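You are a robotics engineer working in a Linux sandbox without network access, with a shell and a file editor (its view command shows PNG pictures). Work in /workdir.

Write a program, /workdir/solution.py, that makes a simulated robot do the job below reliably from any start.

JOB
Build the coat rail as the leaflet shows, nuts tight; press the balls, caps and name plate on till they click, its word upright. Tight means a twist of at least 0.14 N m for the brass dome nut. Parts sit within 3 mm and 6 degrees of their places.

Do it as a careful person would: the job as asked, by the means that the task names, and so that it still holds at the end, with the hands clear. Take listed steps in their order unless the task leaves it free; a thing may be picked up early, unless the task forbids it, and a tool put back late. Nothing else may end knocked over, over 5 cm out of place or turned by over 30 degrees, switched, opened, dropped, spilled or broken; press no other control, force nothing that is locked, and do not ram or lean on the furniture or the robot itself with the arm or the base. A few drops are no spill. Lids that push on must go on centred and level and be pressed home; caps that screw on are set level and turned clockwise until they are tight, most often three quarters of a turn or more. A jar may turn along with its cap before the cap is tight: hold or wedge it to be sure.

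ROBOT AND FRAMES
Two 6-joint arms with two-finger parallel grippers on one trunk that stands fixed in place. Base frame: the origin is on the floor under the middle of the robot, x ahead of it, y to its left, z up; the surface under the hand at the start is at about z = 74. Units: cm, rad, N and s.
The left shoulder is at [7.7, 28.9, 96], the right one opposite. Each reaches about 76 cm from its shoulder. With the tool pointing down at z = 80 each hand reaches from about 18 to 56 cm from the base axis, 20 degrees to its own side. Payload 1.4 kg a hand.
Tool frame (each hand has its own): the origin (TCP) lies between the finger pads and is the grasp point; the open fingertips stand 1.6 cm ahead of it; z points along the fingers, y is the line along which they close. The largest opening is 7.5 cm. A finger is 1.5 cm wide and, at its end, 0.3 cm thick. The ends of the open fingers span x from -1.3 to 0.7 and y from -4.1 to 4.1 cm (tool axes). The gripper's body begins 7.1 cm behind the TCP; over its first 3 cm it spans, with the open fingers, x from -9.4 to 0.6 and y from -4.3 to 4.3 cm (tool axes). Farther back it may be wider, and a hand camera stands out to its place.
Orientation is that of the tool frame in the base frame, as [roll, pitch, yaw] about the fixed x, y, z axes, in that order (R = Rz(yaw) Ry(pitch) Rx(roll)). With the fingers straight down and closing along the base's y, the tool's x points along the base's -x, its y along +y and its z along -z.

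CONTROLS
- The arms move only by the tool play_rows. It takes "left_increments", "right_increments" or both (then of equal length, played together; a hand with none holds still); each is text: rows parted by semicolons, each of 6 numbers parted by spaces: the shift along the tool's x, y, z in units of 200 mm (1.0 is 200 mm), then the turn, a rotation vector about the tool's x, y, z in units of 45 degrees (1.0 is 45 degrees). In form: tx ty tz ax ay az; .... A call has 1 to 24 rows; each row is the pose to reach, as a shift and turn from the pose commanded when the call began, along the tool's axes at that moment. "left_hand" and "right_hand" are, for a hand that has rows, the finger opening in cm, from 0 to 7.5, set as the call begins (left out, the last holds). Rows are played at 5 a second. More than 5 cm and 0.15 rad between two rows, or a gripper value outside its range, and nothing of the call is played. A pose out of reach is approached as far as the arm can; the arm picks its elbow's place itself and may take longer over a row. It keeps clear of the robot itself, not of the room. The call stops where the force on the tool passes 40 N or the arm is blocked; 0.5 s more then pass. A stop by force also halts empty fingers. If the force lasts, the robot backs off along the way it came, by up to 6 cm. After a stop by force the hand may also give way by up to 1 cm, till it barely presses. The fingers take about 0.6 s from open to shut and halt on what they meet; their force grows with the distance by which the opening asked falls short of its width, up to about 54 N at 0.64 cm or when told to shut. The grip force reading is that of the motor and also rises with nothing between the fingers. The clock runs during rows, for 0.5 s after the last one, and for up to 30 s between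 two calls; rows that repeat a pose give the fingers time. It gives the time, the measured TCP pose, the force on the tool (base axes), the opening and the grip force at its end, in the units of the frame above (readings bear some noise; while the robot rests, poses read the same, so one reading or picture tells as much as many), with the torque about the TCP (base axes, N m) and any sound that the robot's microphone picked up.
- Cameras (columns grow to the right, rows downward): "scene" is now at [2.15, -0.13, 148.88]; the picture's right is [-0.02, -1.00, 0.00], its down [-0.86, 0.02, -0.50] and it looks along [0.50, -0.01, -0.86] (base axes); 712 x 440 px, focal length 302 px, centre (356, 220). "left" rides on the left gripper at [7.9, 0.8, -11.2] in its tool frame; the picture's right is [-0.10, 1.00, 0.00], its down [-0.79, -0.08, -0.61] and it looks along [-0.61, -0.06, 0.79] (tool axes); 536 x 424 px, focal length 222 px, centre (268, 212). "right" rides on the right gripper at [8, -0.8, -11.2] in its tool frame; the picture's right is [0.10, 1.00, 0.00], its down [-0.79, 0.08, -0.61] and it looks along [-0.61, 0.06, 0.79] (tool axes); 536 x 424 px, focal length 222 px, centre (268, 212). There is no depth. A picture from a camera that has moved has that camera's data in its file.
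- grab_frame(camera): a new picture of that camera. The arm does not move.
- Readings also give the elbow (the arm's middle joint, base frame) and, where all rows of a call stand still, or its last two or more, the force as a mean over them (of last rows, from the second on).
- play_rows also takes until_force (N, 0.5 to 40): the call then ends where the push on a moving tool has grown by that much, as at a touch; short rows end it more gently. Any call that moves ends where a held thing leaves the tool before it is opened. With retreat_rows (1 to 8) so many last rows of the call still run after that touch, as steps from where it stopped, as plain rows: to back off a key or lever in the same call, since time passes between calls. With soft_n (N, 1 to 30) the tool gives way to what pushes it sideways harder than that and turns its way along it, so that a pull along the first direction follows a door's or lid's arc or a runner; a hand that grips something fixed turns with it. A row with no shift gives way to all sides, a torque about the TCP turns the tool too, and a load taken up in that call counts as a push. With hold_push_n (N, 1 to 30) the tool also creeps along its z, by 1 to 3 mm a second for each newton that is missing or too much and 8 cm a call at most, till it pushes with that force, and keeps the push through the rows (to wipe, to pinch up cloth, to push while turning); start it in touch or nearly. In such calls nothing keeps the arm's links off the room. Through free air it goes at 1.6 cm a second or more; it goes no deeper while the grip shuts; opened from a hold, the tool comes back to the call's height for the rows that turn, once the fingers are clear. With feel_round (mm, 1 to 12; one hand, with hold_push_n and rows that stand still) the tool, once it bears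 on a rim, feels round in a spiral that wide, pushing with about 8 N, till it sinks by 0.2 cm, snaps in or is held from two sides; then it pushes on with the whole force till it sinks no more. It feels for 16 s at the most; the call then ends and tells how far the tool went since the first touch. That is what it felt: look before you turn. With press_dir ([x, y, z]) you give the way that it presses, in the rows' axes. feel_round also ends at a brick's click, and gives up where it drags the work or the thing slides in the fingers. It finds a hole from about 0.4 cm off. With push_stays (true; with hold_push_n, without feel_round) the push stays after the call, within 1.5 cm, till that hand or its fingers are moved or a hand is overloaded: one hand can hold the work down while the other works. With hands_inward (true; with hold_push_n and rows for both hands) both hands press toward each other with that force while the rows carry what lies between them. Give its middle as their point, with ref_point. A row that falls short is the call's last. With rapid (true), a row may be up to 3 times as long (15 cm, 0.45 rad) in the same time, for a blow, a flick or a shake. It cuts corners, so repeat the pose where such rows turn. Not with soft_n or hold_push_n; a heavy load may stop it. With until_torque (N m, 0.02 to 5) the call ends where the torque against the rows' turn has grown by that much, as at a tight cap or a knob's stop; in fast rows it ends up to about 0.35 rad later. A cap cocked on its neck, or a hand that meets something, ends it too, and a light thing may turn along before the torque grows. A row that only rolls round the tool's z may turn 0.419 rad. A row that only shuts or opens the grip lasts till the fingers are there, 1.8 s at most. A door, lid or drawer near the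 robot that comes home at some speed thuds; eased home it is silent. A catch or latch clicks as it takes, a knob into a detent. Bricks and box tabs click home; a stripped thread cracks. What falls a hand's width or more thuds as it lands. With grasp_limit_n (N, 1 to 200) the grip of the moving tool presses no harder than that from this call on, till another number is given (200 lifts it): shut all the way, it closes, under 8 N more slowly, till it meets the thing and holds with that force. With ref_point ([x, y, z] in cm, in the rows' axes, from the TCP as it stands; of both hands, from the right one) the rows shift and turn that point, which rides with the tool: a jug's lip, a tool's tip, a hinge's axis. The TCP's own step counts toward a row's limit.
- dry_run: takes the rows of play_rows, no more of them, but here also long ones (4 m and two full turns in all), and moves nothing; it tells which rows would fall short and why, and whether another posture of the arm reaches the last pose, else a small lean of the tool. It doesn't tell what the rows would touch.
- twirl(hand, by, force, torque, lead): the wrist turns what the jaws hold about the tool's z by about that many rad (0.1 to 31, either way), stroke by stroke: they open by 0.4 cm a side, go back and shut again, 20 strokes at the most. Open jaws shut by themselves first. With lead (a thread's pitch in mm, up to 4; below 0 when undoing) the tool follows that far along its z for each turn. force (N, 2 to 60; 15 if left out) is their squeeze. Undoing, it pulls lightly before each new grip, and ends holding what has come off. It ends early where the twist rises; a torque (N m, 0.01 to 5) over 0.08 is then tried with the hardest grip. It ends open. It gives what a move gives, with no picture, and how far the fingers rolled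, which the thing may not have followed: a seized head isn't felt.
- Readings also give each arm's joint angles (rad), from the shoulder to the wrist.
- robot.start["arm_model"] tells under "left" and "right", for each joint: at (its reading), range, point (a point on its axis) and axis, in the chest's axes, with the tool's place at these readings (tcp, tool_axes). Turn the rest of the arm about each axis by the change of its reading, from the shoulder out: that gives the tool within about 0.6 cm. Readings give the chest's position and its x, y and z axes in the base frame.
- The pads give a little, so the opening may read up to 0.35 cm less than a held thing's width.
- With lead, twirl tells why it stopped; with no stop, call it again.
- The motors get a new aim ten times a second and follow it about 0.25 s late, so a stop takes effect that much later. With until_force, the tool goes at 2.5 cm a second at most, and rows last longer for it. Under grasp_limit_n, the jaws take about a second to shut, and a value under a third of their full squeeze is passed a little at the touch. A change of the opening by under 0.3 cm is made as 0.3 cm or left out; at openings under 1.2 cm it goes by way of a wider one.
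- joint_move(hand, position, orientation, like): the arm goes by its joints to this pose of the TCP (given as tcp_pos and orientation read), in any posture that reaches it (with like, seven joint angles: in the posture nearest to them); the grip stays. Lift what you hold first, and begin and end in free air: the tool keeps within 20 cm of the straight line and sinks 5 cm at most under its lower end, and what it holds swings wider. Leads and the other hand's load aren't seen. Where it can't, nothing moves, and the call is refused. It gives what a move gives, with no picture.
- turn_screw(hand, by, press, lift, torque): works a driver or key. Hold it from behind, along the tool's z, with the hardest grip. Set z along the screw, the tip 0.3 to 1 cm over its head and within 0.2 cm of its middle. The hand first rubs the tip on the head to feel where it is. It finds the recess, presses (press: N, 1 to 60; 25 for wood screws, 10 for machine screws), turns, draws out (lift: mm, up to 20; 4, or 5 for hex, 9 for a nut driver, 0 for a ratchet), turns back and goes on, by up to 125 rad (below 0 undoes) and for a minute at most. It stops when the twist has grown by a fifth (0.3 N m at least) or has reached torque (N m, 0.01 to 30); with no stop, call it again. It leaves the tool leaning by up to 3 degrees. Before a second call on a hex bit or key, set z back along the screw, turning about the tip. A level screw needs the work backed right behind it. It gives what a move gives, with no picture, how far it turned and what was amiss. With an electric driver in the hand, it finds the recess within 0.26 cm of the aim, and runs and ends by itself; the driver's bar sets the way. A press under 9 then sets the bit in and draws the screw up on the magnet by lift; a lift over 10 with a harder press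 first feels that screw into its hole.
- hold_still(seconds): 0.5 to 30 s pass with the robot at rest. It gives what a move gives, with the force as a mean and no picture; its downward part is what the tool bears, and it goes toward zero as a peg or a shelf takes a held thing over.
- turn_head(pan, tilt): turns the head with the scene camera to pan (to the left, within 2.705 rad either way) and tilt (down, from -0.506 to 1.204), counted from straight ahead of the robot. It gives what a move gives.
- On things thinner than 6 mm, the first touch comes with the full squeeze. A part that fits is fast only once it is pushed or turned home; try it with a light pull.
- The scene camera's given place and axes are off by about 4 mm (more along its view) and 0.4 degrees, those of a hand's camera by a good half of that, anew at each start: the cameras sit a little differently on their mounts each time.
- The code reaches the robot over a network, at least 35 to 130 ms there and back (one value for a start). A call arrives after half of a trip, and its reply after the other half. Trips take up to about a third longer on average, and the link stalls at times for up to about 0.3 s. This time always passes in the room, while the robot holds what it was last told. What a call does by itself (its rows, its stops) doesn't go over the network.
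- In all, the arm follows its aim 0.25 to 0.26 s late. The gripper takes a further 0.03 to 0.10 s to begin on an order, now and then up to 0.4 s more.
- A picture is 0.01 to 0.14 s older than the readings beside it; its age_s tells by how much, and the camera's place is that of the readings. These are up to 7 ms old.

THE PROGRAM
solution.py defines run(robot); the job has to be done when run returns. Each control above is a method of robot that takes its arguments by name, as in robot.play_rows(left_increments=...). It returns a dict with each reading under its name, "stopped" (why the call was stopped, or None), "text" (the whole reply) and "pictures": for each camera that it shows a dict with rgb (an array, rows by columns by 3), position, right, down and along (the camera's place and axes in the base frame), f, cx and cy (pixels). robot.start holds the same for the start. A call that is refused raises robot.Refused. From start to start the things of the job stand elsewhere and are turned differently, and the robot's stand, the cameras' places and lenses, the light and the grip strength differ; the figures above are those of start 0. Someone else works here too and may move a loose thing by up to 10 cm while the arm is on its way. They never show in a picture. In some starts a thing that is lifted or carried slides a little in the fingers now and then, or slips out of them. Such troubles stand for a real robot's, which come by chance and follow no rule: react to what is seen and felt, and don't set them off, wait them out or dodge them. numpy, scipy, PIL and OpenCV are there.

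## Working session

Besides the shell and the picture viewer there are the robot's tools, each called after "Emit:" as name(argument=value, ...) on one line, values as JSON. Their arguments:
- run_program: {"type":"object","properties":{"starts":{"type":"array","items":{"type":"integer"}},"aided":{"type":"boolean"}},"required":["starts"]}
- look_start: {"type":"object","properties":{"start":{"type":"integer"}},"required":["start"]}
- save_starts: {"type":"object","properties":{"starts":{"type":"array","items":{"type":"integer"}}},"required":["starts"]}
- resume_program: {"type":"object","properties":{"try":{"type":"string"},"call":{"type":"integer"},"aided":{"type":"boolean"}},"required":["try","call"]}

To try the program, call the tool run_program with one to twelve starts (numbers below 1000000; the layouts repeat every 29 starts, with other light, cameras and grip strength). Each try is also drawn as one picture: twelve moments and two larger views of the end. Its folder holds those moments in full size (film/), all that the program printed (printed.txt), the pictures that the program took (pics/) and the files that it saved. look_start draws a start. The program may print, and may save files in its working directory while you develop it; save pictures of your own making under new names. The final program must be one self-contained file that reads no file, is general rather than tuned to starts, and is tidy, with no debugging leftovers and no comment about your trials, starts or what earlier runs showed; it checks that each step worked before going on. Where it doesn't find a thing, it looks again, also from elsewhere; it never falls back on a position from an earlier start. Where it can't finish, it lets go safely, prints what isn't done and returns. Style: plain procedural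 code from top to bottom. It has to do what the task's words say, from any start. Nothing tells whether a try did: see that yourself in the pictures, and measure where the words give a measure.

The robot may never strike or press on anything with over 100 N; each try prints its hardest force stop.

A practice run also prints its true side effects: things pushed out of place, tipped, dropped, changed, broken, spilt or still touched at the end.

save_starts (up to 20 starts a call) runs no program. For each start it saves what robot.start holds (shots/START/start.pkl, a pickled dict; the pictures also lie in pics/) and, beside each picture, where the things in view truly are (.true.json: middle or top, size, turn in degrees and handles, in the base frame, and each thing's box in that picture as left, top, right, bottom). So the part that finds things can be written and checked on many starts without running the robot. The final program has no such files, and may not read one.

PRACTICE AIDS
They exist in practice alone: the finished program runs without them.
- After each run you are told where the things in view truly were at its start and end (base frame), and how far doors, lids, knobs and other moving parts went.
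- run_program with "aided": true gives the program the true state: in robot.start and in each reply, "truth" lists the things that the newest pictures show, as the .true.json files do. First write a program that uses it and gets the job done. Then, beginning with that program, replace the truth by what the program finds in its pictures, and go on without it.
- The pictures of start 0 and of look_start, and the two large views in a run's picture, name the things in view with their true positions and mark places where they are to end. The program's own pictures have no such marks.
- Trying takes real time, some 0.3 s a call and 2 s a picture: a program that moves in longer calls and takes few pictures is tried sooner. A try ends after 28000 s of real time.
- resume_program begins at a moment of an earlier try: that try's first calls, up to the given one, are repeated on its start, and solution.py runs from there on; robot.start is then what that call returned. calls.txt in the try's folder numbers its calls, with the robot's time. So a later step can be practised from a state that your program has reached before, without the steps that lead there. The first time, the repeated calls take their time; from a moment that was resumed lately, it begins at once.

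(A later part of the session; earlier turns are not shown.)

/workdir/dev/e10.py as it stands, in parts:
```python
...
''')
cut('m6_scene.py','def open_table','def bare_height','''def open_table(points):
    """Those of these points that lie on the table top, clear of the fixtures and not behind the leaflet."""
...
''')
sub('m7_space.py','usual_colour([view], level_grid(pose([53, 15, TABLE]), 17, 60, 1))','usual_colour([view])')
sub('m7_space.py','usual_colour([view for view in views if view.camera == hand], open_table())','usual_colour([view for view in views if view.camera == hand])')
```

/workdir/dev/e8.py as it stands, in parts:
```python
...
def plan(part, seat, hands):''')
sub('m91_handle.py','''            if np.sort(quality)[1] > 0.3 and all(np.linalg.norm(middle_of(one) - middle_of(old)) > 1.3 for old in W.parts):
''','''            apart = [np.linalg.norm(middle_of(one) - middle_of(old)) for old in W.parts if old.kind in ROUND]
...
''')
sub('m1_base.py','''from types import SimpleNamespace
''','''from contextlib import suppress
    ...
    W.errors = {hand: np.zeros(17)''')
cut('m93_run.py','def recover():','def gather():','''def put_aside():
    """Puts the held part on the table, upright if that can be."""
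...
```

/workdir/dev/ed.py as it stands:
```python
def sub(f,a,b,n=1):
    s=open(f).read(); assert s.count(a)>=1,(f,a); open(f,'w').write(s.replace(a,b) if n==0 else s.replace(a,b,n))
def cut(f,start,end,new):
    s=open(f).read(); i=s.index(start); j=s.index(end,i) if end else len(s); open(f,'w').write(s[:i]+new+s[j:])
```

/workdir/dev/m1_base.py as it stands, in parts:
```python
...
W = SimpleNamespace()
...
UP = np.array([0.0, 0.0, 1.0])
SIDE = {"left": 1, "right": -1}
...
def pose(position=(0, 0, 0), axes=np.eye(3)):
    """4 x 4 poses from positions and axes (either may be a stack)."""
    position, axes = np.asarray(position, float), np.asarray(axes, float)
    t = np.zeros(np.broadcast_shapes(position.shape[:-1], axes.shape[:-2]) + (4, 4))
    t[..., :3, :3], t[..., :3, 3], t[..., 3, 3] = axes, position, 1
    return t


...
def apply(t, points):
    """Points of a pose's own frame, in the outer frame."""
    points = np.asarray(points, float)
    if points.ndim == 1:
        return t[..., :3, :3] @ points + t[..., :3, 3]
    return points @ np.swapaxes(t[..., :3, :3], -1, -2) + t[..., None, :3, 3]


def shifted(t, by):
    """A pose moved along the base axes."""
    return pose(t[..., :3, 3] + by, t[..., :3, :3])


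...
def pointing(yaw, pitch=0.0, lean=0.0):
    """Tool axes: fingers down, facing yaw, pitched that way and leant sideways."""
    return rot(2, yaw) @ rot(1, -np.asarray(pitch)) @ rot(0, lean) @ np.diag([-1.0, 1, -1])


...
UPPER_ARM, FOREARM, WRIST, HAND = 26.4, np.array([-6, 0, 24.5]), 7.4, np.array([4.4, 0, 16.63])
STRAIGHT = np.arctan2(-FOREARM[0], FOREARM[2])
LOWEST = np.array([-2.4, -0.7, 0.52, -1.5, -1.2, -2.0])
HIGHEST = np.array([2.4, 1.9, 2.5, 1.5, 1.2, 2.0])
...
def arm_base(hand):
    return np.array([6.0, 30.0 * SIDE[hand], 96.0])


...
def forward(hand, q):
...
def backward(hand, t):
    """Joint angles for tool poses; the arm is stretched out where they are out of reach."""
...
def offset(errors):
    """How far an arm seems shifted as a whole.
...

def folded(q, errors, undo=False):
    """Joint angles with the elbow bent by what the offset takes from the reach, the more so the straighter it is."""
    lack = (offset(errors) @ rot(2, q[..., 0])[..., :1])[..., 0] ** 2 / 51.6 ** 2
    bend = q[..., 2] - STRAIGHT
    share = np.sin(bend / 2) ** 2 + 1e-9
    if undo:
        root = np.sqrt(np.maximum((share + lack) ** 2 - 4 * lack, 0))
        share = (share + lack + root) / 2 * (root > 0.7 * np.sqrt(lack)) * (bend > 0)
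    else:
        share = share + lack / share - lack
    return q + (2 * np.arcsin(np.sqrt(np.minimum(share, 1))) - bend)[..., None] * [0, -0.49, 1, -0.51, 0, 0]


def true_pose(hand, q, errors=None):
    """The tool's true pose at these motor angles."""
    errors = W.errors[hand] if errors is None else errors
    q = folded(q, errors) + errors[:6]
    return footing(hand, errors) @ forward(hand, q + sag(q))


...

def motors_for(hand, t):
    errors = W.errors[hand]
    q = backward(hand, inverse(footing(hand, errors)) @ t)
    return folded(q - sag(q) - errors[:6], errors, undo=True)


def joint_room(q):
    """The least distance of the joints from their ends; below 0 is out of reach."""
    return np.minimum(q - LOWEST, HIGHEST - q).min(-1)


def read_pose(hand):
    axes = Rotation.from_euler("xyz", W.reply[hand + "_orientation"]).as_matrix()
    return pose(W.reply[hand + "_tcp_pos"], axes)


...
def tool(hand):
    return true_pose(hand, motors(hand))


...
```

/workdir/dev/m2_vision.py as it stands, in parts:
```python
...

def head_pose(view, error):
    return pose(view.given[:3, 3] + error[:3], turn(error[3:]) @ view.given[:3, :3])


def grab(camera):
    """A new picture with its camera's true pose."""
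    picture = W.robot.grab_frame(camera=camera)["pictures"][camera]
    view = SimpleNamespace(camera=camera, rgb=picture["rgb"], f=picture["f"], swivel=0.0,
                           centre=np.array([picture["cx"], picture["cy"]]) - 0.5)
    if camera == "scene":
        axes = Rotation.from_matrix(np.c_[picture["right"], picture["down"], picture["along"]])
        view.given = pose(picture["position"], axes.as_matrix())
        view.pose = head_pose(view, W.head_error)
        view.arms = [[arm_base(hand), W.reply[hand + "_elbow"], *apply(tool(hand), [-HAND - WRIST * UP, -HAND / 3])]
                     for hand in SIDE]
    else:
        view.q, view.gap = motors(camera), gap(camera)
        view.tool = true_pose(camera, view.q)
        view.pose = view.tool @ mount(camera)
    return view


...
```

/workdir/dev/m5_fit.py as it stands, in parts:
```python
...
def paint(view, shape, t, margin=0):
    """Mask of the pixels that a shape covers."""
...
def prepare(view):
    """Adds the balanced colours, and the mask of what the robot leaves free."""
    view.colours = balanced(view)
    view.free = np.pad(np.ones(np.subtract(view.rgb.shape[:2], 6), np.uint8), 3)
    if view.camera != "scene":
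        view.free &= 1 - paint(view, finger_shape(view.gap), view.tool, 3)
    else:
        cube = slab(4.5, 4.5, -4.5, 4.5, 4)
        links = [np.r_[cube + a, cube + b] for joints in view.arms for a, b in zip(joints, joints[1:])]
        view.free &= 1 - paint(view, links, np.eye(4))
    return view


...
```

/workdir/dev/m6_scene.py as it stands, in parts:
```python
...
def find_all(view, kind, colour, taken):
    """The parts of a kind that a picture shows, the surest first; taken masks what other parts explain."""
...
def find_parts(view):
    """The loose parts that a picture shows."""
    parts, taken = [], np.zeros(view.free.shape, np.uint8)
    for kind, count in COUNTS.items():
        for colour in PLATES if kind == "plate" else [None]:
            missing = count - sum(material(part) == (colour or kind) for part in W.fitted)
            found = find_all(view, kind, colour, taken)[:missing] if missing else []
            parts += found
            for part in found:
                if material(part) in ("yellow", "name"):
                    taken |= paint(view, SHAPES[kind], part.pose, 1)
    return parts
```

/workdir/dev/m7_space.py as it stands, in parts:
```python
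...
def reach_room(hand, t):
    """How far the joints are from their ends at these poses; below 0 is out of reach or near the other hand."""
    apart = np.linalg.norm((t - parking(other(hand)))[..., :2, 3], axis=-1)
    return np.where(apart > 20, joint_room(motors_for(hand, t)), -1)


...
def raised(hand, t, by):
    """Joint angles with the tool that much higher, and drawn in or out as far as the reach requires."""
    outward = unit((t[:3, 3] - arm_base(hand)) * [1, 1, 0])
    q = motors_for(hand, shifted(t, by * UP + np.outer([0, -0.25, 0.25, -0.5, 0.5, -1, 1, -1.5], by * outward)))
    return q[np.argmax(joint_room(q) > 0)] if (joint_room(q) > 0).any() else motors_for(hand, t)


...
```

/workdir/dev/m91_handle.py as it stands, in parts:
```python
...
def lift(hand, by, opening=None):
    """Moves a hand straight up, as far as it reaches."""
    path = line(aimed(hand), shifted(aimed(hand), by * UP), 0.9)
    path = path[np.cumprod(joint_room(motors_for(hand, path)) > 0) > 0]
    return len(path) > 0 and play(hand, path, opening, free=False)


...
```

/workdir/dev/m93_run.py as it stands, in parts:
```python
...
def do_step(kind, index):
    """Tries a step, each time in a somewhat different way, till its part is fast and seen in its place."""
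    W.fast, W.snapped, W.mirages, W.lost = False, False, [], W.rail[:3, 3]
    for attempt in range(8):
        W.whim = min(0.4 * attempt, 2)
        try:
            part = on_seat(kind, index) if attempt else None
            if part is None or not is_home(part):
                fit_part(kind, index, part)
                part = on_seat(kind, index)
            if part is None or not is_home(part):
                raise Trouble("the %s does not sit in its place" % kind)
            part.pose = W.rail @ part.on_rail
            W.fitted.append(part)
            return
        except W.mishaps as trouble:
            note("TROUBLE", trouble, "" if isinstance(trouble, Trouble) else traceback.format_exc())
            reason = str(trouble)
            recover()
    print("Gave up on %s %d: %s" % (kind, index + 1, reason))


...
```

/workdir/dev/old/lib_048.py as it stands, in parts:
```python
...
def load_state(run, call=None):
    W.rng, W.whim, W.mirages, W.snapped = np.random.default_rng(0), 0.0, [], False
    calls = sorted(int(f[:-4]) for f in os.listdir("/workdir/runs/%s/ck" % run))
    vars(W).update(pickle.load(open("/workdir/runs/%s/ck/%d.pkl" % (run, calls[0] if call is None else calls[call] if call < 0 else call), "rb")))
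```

View /workdir/v/a.png

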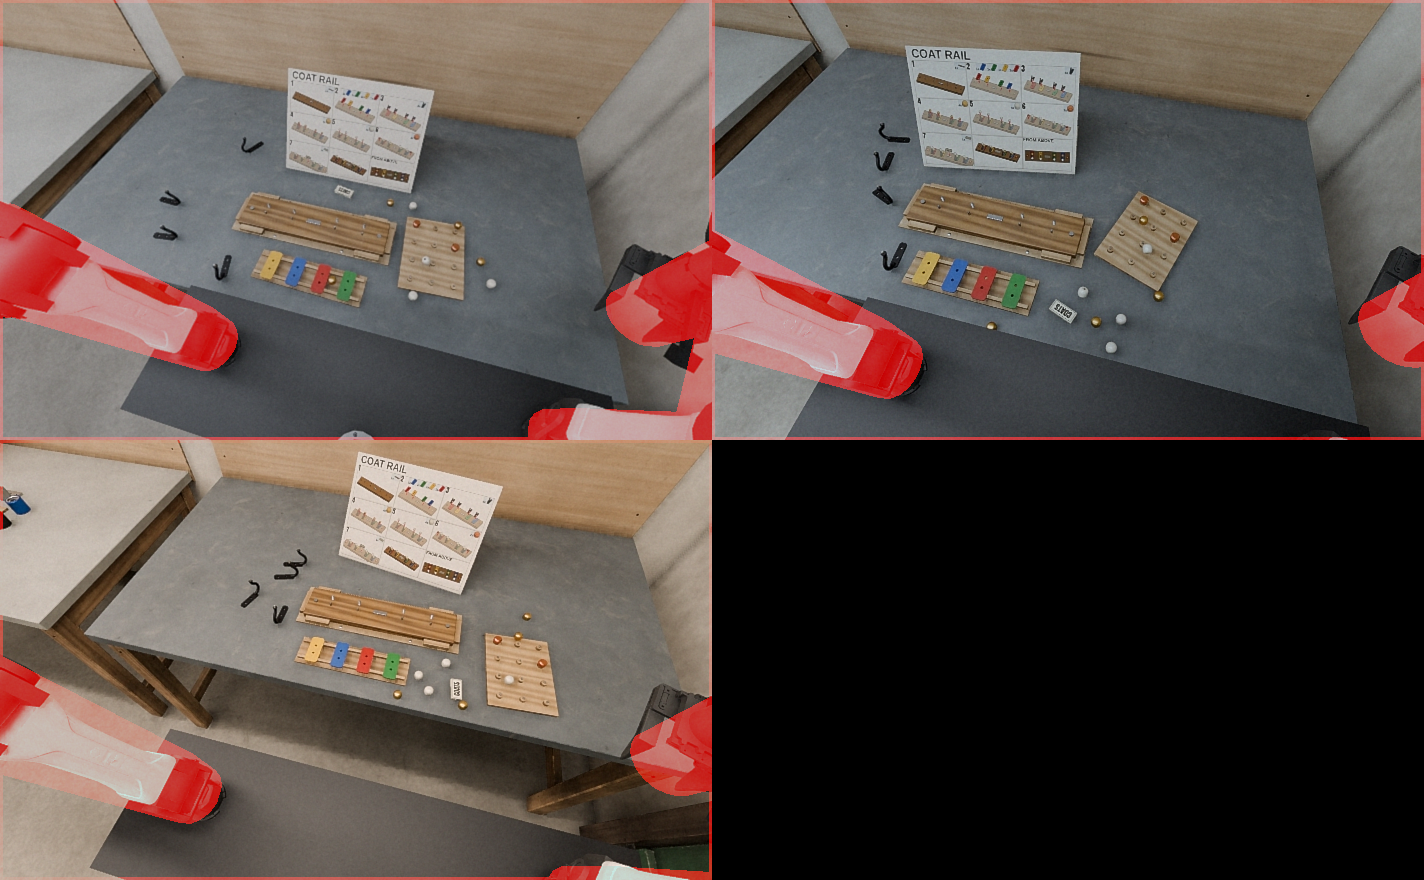

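```bash
cd /workdir/dev; export OMP_NUM_THREADS=1 OPENBLAS_NUM_THREADS=1; cat > e12.py <<'E'
from ed import *
cut('m1_base.py','def folded','def true_pose','''def fold_limits(q, errors):
    """The squared offset along an arm, in its lengths, and the least fold of the elbow that still adds to its reach.

    A fold is the squared sine of half the elbow's bend."""
    x, y, _ = offset(errors)
    along = np.abs(x * np.cos(q[..., 0]) + y * np.sin(q[..., 0])) / 51.6
    return along ** 2, np.maximum(1.41 * along, 0.012)


def folded(q, errors, undo=False):
    """Joint angles with the elbow bent by what the offset takes from the reach, the more so the straighter it is."""
    lack, least = fold_limits(q, errors)
    bend = q[..., 2] - STRAIGHT
    fold = np.sin(bend / 2) ** 2
    if undo:
        root = np.sqrt(np.maximum((fold + lack) ** 2 - 4 * lack, 0))
        fold = np.maximum((fold + lack + root) / 2 * (bend > 0), least)
    else:
        fold = fold + lack / np.maximum(fold, least) - lack
    return q + (2 * np.arcsin(np.sqrt(np.minimum(fold, 1))) - bend)[..., None] * [0, -0.49, 1, -0.51, 0, 0]


''')
sub('m1_base.py','''def motors_for(hand, t):
''','''def motors_for(hand, t):
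    """Motor angles for true tool poses; where those are too far, the arm reaches toward them as far as it can."""
''')
cut('m1_base.py','def joint_room','def read_pose','''def joint_room(hand, q):
    """The least distance of the joints from their ends; below 0 is out of reach."""
    straightest = STRAIGHT + 2 * np.arcsin(np.sqrt(fold_limits(q, W.errors[hand])[1]))
    return np.minimum(np.minimum(q - LOWEST, HIGHEST - q).min(-1), q[..., 2] - straightest - 1e-3)


''')
sub('m7_space.py','joint_room(motors_for(hand, t))','joint_room(hand, motors_for(hand, t))')
sub('m7_space.py','''    return q[np.argmax(joint_room(q) > 0)] if (joint_room(q) > 0).any() else motors_for(hand, t)
''','''    q = q[joint_room(hand, q) > 0]
    return q[0] if len(q) else motors_for(hand, t)
''')
sub('m91_handle.py','joint_room(motors_for(hand, path))','joint_room(hand, motors_for(hand, path))')
sub('m2_vision.py','''        view.arms = [[arm_base(hand), W.reply[hand + "_elbow"], *apply(tool(hand), [-HAND - WRIST * UP, -HAND / 3])]
                     for hand in SIDE]
''','''        view.arms = [[arm_base(hand), W.reply[hand + "_elbow"], *apply(tool(hand), HAND_CORNERS)] for hand in SIDE]
''')
sub('m2_vision.py','''

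def head_pose''','''# The wrist, the hand's camera, the gripper's body and the fingers, in the tool frame.
HAND_CORNERS = [-HAND - WRIST * UP, [6, 0, -12], [-6, 0, -10], [0, 0, -4]]


def head_pose''')
sub('m5_fit.py','paint(view, links, np.eye(4))','paint(view, links, np.eye(4), 4)')
sub('m6_scene.py','''            found = find_all(view, kind, colour, taken)[:missing] if missing else []
            parts += found
''','''            found = find_all(view, kind, colour, taken) if missing else []
            # Something else may outdo a true part, so good ones beyond the count are kept too.
            found = found[:missing] + [part for part in found[missing:] if count == 4 and part.score > 0.55]
            parts += found
''')
sub('m93_run.py','for attempt in range(8):','for attempt in range(14 if W.reply["clock"] < 7000 else 4):')
E
python e12.py; ./build.sh z2.py; sed -n 1,12p m2_vision.py; sed -n 296,312p m90_plan.py; cat > t98.py <<'E'
from dv import *
import glob,importlib.util
sp=importlib.util.spec_from_file_location('o','old/lib_048.py'); O=importlib.util.module_from_spec(sp); sp.loader.exec_module(O)
rng=np.random.default_rng(0)
for d in sorted(glob.glob('/workdir/runs/048_start*'))+sorted(glob.glob('/workdir/runs/043_start*')):
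    run=os.path.basename(d); load_state(run); O.W.errors=W.errors; txt=run[-3:]
    for h in SIDE:
        n=20000; yaw=rng.uniform(-.6,.6,n); r=rng.uniform(25,85,n)
        t=pose(np.c_[6+r*np.cos(yaw),30*SIDE[h]+r*np.sin(yaw),rng.uniform(75,90,n)],pointing(yaw+rng.uniform(-.5,.5,n),rng.uniform(0,1.2,n)))
        q,qo=motors_for(h,t),O.motors_for(h,t); room,ro=joint_room(h,q),O.joint_room(qo); ok=room>0
        back=true_pose(h,backward(h,forward(h,q))); e=np.linalg.norm((back-t)[:,:3,3],axis=1)
        # poses up to 1 cm beyond reach
        near=(~ok)&(O.joint_room(O.motors_for(h,shifted(t,-np.c_[np.cos(yaw),np.sin(yaw),0*yaw])))>.04)&(q[:,2]<.9)&(joint_room(h,q*[1,1,0,1,1,1]+[0,0,1.5,0,0,0])>0)
        again=true_pose(h,motors_for(h,back)); 
        txt+=' | s %.1f same %.0e lost %d/%d err %.3f beyond %.2f idem %.3f'%(offset(W.errors[h])[0],np.abs(q-qo)[ok].max(),((ro>.04)&(room<=.04)).sum(),(ro>.04).sum(),e[ok].max(),e[near].max(),np.linalg.norm((again-back)[near][:,:3,3],axis=1).max())
    print(txt)
E
python t98.py
```

```text
# ---------------------------------------------------------------- pictures

GRIPPER_OUTLINE = np.array([[90, 424], [78, 285], [190, 166], [350, 166], [480, 295], [460, 424]])
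# The wrist, the hand's camera, the gripper's body and the fingers, in the tool frame.
HAND_CORNERS = [-HAND - WRIST * UP, [6, 0, -12], [-6, 0, -10], [0, 0, -4]]


def head_pose(view, error):
    return pose(view.given[:3, 3] + error[:3], turn(error[3:]) @ view.given[:3, :3])

        t, height = pose(middle, axes) @ pose(-PAD), W.rng.uniform(0.25, np.clip(top - low - 0.5, 0.25, 1.5), n)
        t = shifted(t, np.outer(low + height - tip_height(t), UP))
        tries = shifted(t[:, None], np.outer(np.arange(-6.4, 2.5, 0.3), ahead))
        room = clearance(tries, hand_balls(0), part_boxes([part]), 0.5)
        t = tries[np.arange(n), (room < 0.3).argmax(1) - 1]
        cost = np.where((room[:, 0] > 0.3) & (room.min(1) < 0), 0.6 * height - np.abs(axes[..., 1] @ ahead), np.inf)
    paths = shifted(t[:, None], np.r_[[2 * UP], np.outer(np.linspace(0, 1, 5), shift + 0.5 * ahead)])
    reach = reach_room(hand, paths).min(1)
    cost += np.where(reach > 0.02, ramp(reach, 0.3, 0), np.inf)
    possible = np.argsort(cost)[:np.isfinite(cost).sum()]
    return next((t[i] for i in possible if hand_room(paths[i], 0, boxes, (0.4,)).min() > 0.3), None)


def best_sweep(part):
    """The hand, its first pose, the shift and the downward push that bring a part in best; None if nothing does."""
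    boxes = obstacles(part)
    shifts = sweeps(part, boxes)[:30]
210 | s 0.6 same 1e-08 lost 0/9376 err 0.024 beyond 0.82 idem 0.023 | s 1.6 same 1e-08 lost 49/9265 err 0.024 beyond 0.99 idem 0.024
223 | s 0.8 same 1e-08 lost 12/9386 err 0.024 beyond 0.96 idem 0.024 | s 1.2 same 1e-08 lost 42/9341 err 0.023 beyond 0.98 idem 0.022
225 | s 0.7 same 1e-08 lost 0/9317 err 0.024 beyond 0.85 idem 0.024 | s 0.7 same 1e-08 lost 0/9390 err 0.024 beyond 0.87 idem 0.024
500 | s 0.6 same 1e-08 lost 0/9360 err 0.024 beyond 0.80 idem 0.024 | s 1.6 same 1e-08 lost 39/9178 err 0.024 beyond 0.98 idem 0.024
512 | s 0.8 same 1e-08 lost 22/9446 err 0.024 beyond 0.95 idem 0.024 | s -1.3 same 1e-08 lost 35/9172 err 0.024 beyond 0.99 idem 0.024
517 | s -0.3 same 1e-08 lost 0/9436 err 0.024 beyond 0.72 idem 0.024 | s -1.5 same 1e-08 lost 46/8849 err 0.024 beyond 0.99 idem 0.024
524 | s -0.1 same 7e-09 lost 0/9302 err 0.024 beyond 0.66 idem 0.024 | s 0.6 same 1e-08 lost 6/9381 err 0.024 beyond 0.89 idem 0.024
531 | s 0.1 same 8e-09 lost 0/9407 err 0.024 beyond 0.65 idem 0.024 | s 0.5 same 1e-08 lost 0/9405 err 0.024 beyond 0.85 idem 0.024
535 | s -1.8 same 1e-08 lost 61/8863 err 0.024 beyond 1.00 idem 0.024 | s -1.3 same 1e-08 lost 38/9112 err 0.023 beyond 1.00 idem 0.024
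560 | s 0.1 same 7e-09 lost 0/9339 err 0.024 beyond 0.63 idem 0.024 | s 0.5 same 1e-08 lost 0/9443 err 0.024 beyond 0.80 idem 0.024
567 | s 0.3 same 8e-09 lost 0/9425 err 0.024 beyond 0.69 idem 0.024 | s -0.1 same 7e-09 lost 0/9450 err 0.024 beyond 0.65 idem 0.021
575 | s -0.2 same 9e-09 lost 0/9351 err 0.024 beyond 0.75 idem 0.023 | s -1.5 same 1e-08 lost 40/9026 err 0.024 beyond 1.00 idem 0.024
200 | s -0.1 same 7e-09 lost 0/9503 err 0.024 beyond 0.64 idem 0.024 | s 1.9 same 1e-08 lost 45/9218 err 0.024 beyond 0.98 idem 0.024
201 | s 0.4 same 1e-08 lost 0/9486 err 0.024 beyond 0.73 idem 0.024 | s 0.9 same 1e-08 lost 25/9501 err 0.024 beyond 0.95 idem 0.024
202 | s -0.9 same 1e-08 lost 26/9243 err 0.024 beyond 0.96 idem 0.024 | s -1.4 same 1e-08 lost 53/9095 err 0.023 beyond 0.98 idem 0.024
203 | s 0.9 same 1e-08 lost 20/9292 err 0.024 beyond 1.00 idem 0.024 | s -1.3 same 1e-08 lost 49/9206 err 0.024 beyond 0.99 idem 0.024
204 | s 1.0 same 1e-08 lost 36/9444 err 0.024 beyond 0.99 idem 0.024 | s -0.6 same 1e-08 lost 0/9253 err 0.024 beyond 0.83 idem 0.024
205 | s -0.1 same 7e-09 lost 0/9434 err 0.024 beyond 0.65 idem 0.024 | s 0.6 same 1e-08 lost 2/9539 err 0.024 beyond 0.92 idem 0.024
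206 | s -3.2 same 7e-09 lost 68/8165 err 0.023 beyond 0.99 idem 0.024 | s -0.2 same 8e-09 lost 0/9331 err 0.024 beyond 0.67 idem 0.024
207 | s 1.1 same 1e-08 lost 28/9356 err 0.024 beyond 0.99 idem 0.024 | s 0.9 same 1e-08 lost 28/9392 err 0.024 beyond 0.97 idem 0.024
208 | s 1.7 same 1e-08 lost 50/9330 err 0.024 beyond 0.99 idem 0.023 | s -2.3 same 9e-09 lost 53/8604 err 0.024 beyond 1.00 idem 0.024
209 | s 0.6 same 1e-08 lost 0/9370 err 0.024 beyond 0.78 idem 0.024 | s 0.7 same 1e-08 lost 2/9436 err 0.024 beyond 0.90 idem 0.024
210 | s 0.6 same 1e-08 lost 0/9372 err 0.024 beyond 0.81 idem 0.024 | s 1.6 same 1e-08 lost 47/9186 err 0.024 beyond 1.00 idem 0.024
211 | s -0.4 same 9e-09 lost 0/9417 err 0.024 beyond 0.75 idem 0.024 | s 0.7 same 1e-08 lost 0/9428 err 0.024 beyond 0.85 idem 0.023
```

```bash
cd /workdir/dev; sed -n 1,262p m90_plan.py
```

```text
# ------------------------------------------------------------------- grips

# In the tool frame: where the pads meet a part, the fingers' corners, and spheres
# at the gripper's body and camera, which are the first to touch a floor.
PAD = np.array([-0.1, 0, 1.05])
TIPS = np.array([[0.7, 0, 1.6], [-0.9, 0, 1.6], [-1.3, 0, 1.2]])
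BULK = np.array([[-9.4, 4.3, -5.5, 0.5], [-9.4, -4.3, -5.5, 0.5], [8.4, 0, -11.6, 2.4]])
# The turns about its own axis that leave a part as it is, clockwise.
TURNS = {"plate": pose(axes=rot(2, [0, np.pi])), "hook": pose()[None], "name": pose()[None],
         **{kind: pose(axes=rot(2, -np.radians(np.arange(0, 360, 10)))) for kind in ROUND}}


def tip_height(t):
    return apply(t, TIPS)[..., 2].min(-1)


def level_grip(t, floor):
    """Whether the fingers close level and the rest of the hand stays above a floor."""
    return ((apply(t, BULK[:, :3])[..., 2] - BULK[:, 3]).min(-1) > floor) & (np.abs(t[..., 2, 1]) < 0.2)


def grips_on(kind, contact, width, yaws, pitches, low=0.2, cost=0.0, final=True, slant=0.0, depth=0.0):
    """Grips round a point of a part, with the fingers at least low above whatever side it rests on."""
    yaw, pitch = (np.radians(angles).ravel() for angles in np.meshgrid(yaws, pitches))
    t = pose(contact, rot(1, slant) @ pointing(yaw, pitch)) @ pose([0, 0, depth] - PAD)
    for rest in RESTS[kind]:
        lying = resting(kind, rest, np.zeros(3)) @ t
        rise = np.maximum(low - tip_height(lying), 0)
        t = shifted(t, np.outer(rise * level_grip(lying, -rise), rest[2]))
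    grips = np.recarray(len(t), [("pose", float, (4, 4)), ("width", float), ("cost", float), ("final", bool)])
    grips.pose, grips.width, grips.cost = t, width, cost + 0.5 * np.minimum(np.abs(pitch - 0.2), 1)
    grips.final = final & level_grip(t, 0)
    return grips


def all_grips():
    steep, all_round, sideways = np.arange(-30, 51, 10), np.arange(-170, 181, 10), np.r_[-140:-39:10, 60:141:10]
    collar = np.concatenate([
        grips_on("hook", HOOK_TIP + rise * UP, 1.2, np.arange(0, 360, step), pitches, 0.1, cost, False, depth=depth)
        for pitches, step, rise, depth, cost in ((np.arange(-30, 31, 10), 22.5, -0.2, 0, 1),
                                                 ([40, 50, 60], 22.5, 0.25, 0.25, 1),
                                                 ([66, 70], 10, 0.15, 0, 1.5))]).view(np.recarray)
    grips = {
        "plate": [grips_on("plate", [x, 0, 0.2], 3.36, [0], steep, low, abs(x) + cost)
                  for x in (0, -1, 1) for low, cost in ((-0.25, 0), (-0.03, 2.5))],
        "hook": [grips_on("hook", [-1.9, 0, 0.2], 1.8, [0, 180], steep, -0.03),
                 collar[clearance(collar.pose, hand_balls(1.9), boxes_of(SHAPES["hook"], pose(), 0.9)) > 0.1],
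                 grips_on("hook", HOOK_TIP + [0, 0, 0.1], 1.2, [90, 270], sideways, 0.1, 1, False),
                 *(grips_on("hook", HOOK_SPINE[i], 0.95, [90, 270], sideways, 0.1, 2, False, slant)
                   for i, slant in ((6, 0.8), (2, -0.9)))],
        "nut": [grips_on("nut", [0, 0, 0.65], 2.14, [0], all_round)],
        "ball": [grips_on("ball", [0, 0, 0.85], 2.2, [0], all_round, 0.25)],
        "cap": [grips_on("cap", [0, 0, 0.5], 2.05, [0], all_round)],
        "name": [grips_on("name", [0, 0, 0.5], 5.54, [0, 180], all_round),
                 grips_on("name", [-0.5, 0, 0.5], 5.54, [0], [40, 50], cost=2),
                 grips_on("name", [0, 0, 0.5], 2.6, [90, 270], steep)]}
    return {kind: np.concatenate(sets).view(np.recarray) for kind, sets in grips.items()}


GRIPS = all_grips()
CRAMPED = 8


def hand_room(tools, opening, boxes, heights=(0.3,), stride=1):
    """How clear the hand is at these heights above tool poses, with a margin round its bulk."""
    balls = hand_balls(opening)[::-stride]
    balls[:, 3] += 0.5 * ramp(balls[:, 2], -1, -10)
    return np.concatenate([clearance(shifted(tools[i:i + 400, None], np.outer(heights, UP)), balls, boxes, 0.6).min(1)
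                           for i in range(0, len(tools), 400)])


def effort(hand, tools, widths, boxes, possible=True, rough=False):
    """How awkward it is to grip at these tool poses: above CRAMPED the fingers may scrape, infinite cannot be done."""
    cost = np.where(np.broadcast_to(possible, tools.shape[:-2]), 0.0, np.inf)
    for height in (0, 2.5):
        which = np.isfinite(cost)
        room = reach_room(hand, shifted(tools[which], height * UP))
        strain = 0.7 * ramp(room, 0.4, 0) + ramp(room, 0.15, 0.04)
        cost[which] += np.where(room > (0.005 if W.held else 0.04), strain, np.inf)
    for width in np.unique(widths):
        which = np.isfinite(cost) & (widths == width)
        if which.any():
            loose = hand_room(tools[which], width + 1.6, boxes, stride=3 if rough else 1)
            tight = loose if rough else hand_room(tools[which], width + 0.7, boxes, (0.3, 1.2, 2.4))
            scrape = np.where(tight > (0.12 if rough else -1), CRAMPED + 40 * (0.12 - tight), np.inf)
            cost[which] += 2 * ramp(loose, 0.25, -0.2) + np.where(tight > 0.12, 0, scrape)
    return cost


def opening_for(t, width, boxes):
    """How wide to open the fingers round a part at this tool pose."""
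    for spare, margin in ((1.5, 0.18), (0.85, 0.05)):
        if hand_room(t[None], width + spare, boxes, (0.3, 1.2, 2.4))[0] > margin:
            return width + spare
    return width + 0.5


def over(floor, tools):
    """Tool poses raised as far as their fingers would reach below a floor, and by how much."""
    rise = np.maximum(floor - tip_height(tools), 0)
    return shifted(tools, rise[..., None] * UP), rise


def free_strokes(cost):
    """For each turn of a hand about a nut, how many steps it can go on clockwise, and the cost of such strokes.

    No steps at all is the last resort: the fingers straddle the hook and have a few degrees of play."""
    ahead = np.array([np.roll(cost, -i, -1) for i in range(19)])
    steps = np.cumprod(ahead < CRAMPED, 0).sum(0) - 1
    wide = np.where(steps > 2, ahead[:4].max(0) + 20 / np.maximum(steps, 1), np.inf)
    straddling = np.where(np.arange(36) == 0, 10 + cost / 4, np.inf)
    return np.where(wide < straddling, steps, 0), np.minimum(wide, straddling)


def seat_effort(hand, kind, seat, grips, boxes):
    """The costs of fitting a part, for each grip and each turn of the part."""
    tools = over(seat[2, 3], (seat @ TURNS[kind])[None] @ grips.pose[:, None])[0]
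    cost = effort(hand, tools, grips.width[:, None], boxes, grips.final[:, None])
    return free_strokes(cost)[1] if kind == "nut" else cost


def put_effort(hand, places, grips, boxes, rough=False):
    """The tool poses and costs of putting a part on the table, and how far it is left to drop."""
    tools, drop = over(TABLE, places[..., None, :, :] @ grips.pose)
    possible = (drop < 0.33) & level_grip(tools, TABLE) if rough else (drop < 1) & level_grip(tools, TABLE - 1)
    return tools, effort(hand, tools, grips.width, boxes, possible, rough) + 3 * drop + 10 * ramp(drop, 0.33, 1), drop


def free_places(kind, axes, boxes):
    """A part's poses with these axes at well spread spots on the table, and how crowded it lies there."""
    points = part_balls(kind, pose())
    spots = level_grid(pose([44, 0, TABLE]), 21, 66, 1).reshape(-1, 3)
    spots = spots[on_table(spots, 3.6) & (outness(spots) < 56)]
    room = clearance(pose(spots + 0.3 * UP), np.zeros((1, 4)), boxes[1:], 9)
    room = np.minimum(room, apply(inverse(W.table), spots)[:, 0] + TOP[0] - 1)
    liking, chosen = room - 0.03 * np.abs(spots[:, 1]) - 0.05 * spots[:, 0] + W.rng.random(len(room)) * W.whim, []
    # The spots that both hands reach are set closer together.
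    for zone, count, spacing in ((np.abs(spots[:, 1]) < 15, 14, 4), (np.abs(spots[:, 1]) >= 15, 18, 9)):
        zone &= room > 2.2
        for _ in range(count):
            if zone.any():
                chosen.append(np.where(zone, liking, -np.inf).argmax())
                zone &= np.linalg.norm(spots - spots[chosen[-1]], axis=1) >= spacing
    places = resting(kind, axes, spots[chosen].reshape((-1,) + (1,) * (axes.ndim - 2) + (3,)))
    room = clearance(places, points, boxes[1:], 6)
    fits = (room > 1.1) & on_table(apply(places, points[:, :3]), 2.4).all(-1)
    return places, np.where(fits, ramp(room, 6, 1) + 1.5 * ramp(room, 2.2, 1.1), np.inf)


def staging(part, to_seat, boxes):
    """Ways of putting a part down to take it anew, till it is in a grip that suits its seat.

    Returns the poses on the table, the cost from each on, and the cost from each hand and grip on."""
    kind, grips = part.kind, GRIPS[part.kind]
    overturned = part.pose[2, 2] < 0.4
    rests = np.array(RESTS[kind] if overturned else RESTS[kind][:1])
    leans = np.array([0, 0.22, -0.22] if overturned and kind not in ("plate", "hook") else [0])
    axes = rot(2, np.radians(np.arange(0, 360, 30))) @ rot(1, leans)[:, None] @ rests[:, None, None]
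    places, crowding = free_places(kind, axes, boxes)
    # The axes are hand, spot, rest, lean, yaw and grip.
    put, drop = map(np.array, zip(*[put_effort(hand, places, grips, boxes, True)[1:] for hand in SIDE]))
    take = np.where(drop < 0.06, put + grips.cost, np.inf)[:, :, :, :1]
    to_put = np.full(to_seat.shape, np.inf)
    for _ in range(4):
        onward = np.where(rests[:, 2:, 2] > 0.9, np.minimum(to_seat, to_put)[:, None], to_put[:, None])
        rest_of_way = (take + onward[:, None, :, None, None]).min((0, 5))
        if kind in ROUND:
            standing = np.abs(rests[:, 2, 2]) > 0.9
            rest_of_way[:, standing] = rest_of_way[:, standing].min(-1, keepdims=True)
        rest_of_way = rest_of_way + 2.5 + crowding + 3 * np.abs(leans)[:, None]
        to_put = (put + rest_of_way[..., None]).min((1, 2, 3, 4))
    return places.reshape(-1, 4, 4), rest_of_way.ravel(), to_put


def stands_level(part):
    """Whether a part is upright on something flat, and so fit to go straight to its seat."""
    middle = middle_of(part)
    return (part.pose[2, 2] > 0.993 and abs(part.pose[2, 3] - floor_under(part.kind, middle)) < 0.45
            and (part.kind == "plate" or not within(middle, W.rack, np.add(RACK, 0.8))))


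def is_on(part, seat):
    """Whether a part lies on its seat, though maybe not yet fast."""
    off = inverse(seat) @ part.pose
    turned = abs(wrap(yaw_of(off) * len(TURNS[part.kind]))) / len(TURNS[part.kind])
    height = 0.45 if part.kind in ("plate", "hook") else 0.9
    return np.hypot(*off[:2, 3]) < 0.6 and abs(off[2, 3]) < height and off[2, 2] > 0.985 and turned < 0.15


def settled(part):
    """A part's pose, raised out of its floor if it was measured a little too low."""
    lowest = apply(part.pose, np.concatenate(SHAPES[part.kind]))[:, 2].min()
    return shifted(part.pose, np.clip(floor_under(part.kind, middle_of(part)) - lowest, 0, 0.3) * UP)


def take_effort(part, hands, boxes):
    """The tool poses and costs of taking a part, for each hand, each turn of the part and each grip."""
    kind, grips, lying = part.kind, GRIPS[part.kind], settled(part)
    tools = (lying @ TURNS[kind])[:, None] @ grips.pose
    boxes = boxes + (boxes_of(SHAPES[kind], lying, 0.9) if kind == "hook" else [])
    cost = np.array([effort(hand, tools, grips.width, boxes, level_grip(tools, TABLE) & (hand in hands)) for hand in SIDE])
    return tools, cost + grips.cost + 4 * np.abs(tools[..., 2, 1])


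def in_the_way(part):
    """The loose parts that lie on a part, or else those that keep the fingers from it."""
    others = [one for one in without(W.parts, part) if np.linalg.norm(middle_of(one) - middle_of(part)) < 25]
    if part.kind in ("plate", "name"):
        riders = [one for one in others if one.kind in ROUND and middle_of(one)[2] > middle_of(part)[2] + 0.2
                  and within(middle_of(one), part.pose, SHAPES[part.kind][0].max(0)[:2] + 0.85)]
        if riders:
            return riders
    now = take_effort(part, SIDE, obstacles(part))[1].min()
    if now < CRAMPED:
        return []
    tools, free = take_effort(part, SIDE, fixed_boxes())
    _, turned, grip = np.unravel_index(free.argmin(), free.shape)
    return [one for one in others if free.min() + 4 < now and hand_room(
        tools[turned, grip][None], GRIPS[part.kind].width[grip] + 0.7, part_boxes([one]), (0.3, 1.2, 2.4))[0] < 0.12]


def strays(part, seat):
    """The other loose parts that have come to lie on the rail near a seat."""
    return [one for one in without(W.parts, part) if within(middle_of(one), W.rail, (5, 21))
            and np.linalg.norm((middle_of(one) - seat[:3, 3])[:2]) < 5 and grippable(one)]


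def plan(part, seat, hands):
    """The best way to take a part with one of these hands; with no seat it is only to be put aside.

    The plan's places are None if the part can go straight to its seat."""
    kind, grips, boxes = part.kind, GRIPS[part.kind], obstacles(part)
    tools, take = take_effort(part, hands, boxes)
    take += W.rng.random(take.shape) * W.whim
    if not np.isfinite(take).any():
        return None
    to_seat, total = np.zeros((2, len(grips))), np.full(take.shape, np.inf)
    if seat is not None:
        to_seat = np.array([seat_effort(hand, kind, seat, grips, boxes).min(1) for hand in SIDE])
        total = take + to_seat[:, None] if stands_level(part) or is_on(part, seat) else total
    places = onward = None
    if not total.min() < take.min() + to_seat.min() + 2.5:
        *ways, to_put = staging(part, to_seat, boxes)
        if (take + to_put[:, None]).min() < total.min():
            total, (places, onward) = take + to_put[:, None], ways
    if not np.isfinite(total.min()):
        return None
    hand, turned, grip = np.unravel_index(total.argmin(), total.shape)
    return SimpleNamespace(hand=list(SIDE)[hand], pose=part.pose @ TURNS[kind][turned], grip=grips[grip:grip + 1].copy(),
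                           opening=opening_for(tools[turned, grip], grips.width[grip], boxes),
                           places=places, onward=onward, cost=total.min())


# ----------------------------------------- sweeping in what cannot be gripped

def grippable(part):
    """Whether a hand can get at a part, once its loose neighbours are out of the way."""
    poses = [part.pose] + ([tilted(part.kind, middle_of(part), UP)] if part.kind in ROUND else [])
    return any(take_effort(SimpleNamespace(kind=part.kind, pose=t), SIDE, fixed_boxes())[1].min() < CRAMPED + 4
               for t in poses)
```

```bash
cd /workdir; ls dev | head -200 | tr '\n' ' '; ls runs | tail -15
```

```text
big0.pkl build.sh casts.pkl crops.py d_head.py dv.py e1.py e10.py e11.py e12.py e2.py e3.py e4.py e5.py e6.py e7.py e8.py e9.py ed.py exam.pkl final.py fit.py fx.pkl k0.py lg.sh lib.py m1_base.py m1b_shapes.py m2_vision.py m3_calib.py m4_colour.py m5_fit.py m6_scene.py m7_space.py m8_examine.py m90_plan.py m91_handle.py m92_seat.py m93_run.py old ortho.py pba.py rnd.py round.pkl round2.pkl round3.pkl sfm.py shp.py sn.py strip.py sv.py t1.py t10.py t11.py t12.py t13.py t14.py t15.py t16.py t17.py t18.py t19.py t2.py t20.py t21.py t22.py t23.py t24.py t25.py t26.py t27.py t3.py t30.py t31.py t32.py t33.py t34.py t35.py t36.py t37.py t38.py t39.py t4.py t40.py t41.py t42.py t43.py t44.pkl t44.py t45.py t46.py t47.py t48.py t5.py t50.py t51.py t52.py t53.py t54.py t55.py t56.py t57.py t58.py t59.py t6.py t60.py t61.py t62.py t63.py t64.py t65.py t66.py t7.py t70.py t71.py t72.py t73.py t74.py t75.py t76.py t77.py t78.py t79.py t8.py t80.py t81.py t82.py t83.py t84.py t85.py t86.py t87.py t88.py t89.py t9.py t90.py t91.py t92.py t93.py t94.py t95.py t96.py t97.py t98.py tr.sh wb_a.pkl wb_b.pkl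 x0.py x1.py x10.py x11.py x12.py x13.py x14.py x2.py x3.py x4.py x5.py y1.py y2.py y3.py y4.py y5.py y6.py z1.py z2.py z3.py z4.py 043_start209
043_start210
043_start211
048_start210
048_start223
048_start225
048_start500
048_start512
048_start517
048_start524
048_start531
048_start535
048_start560
048_start567
048_start575
```

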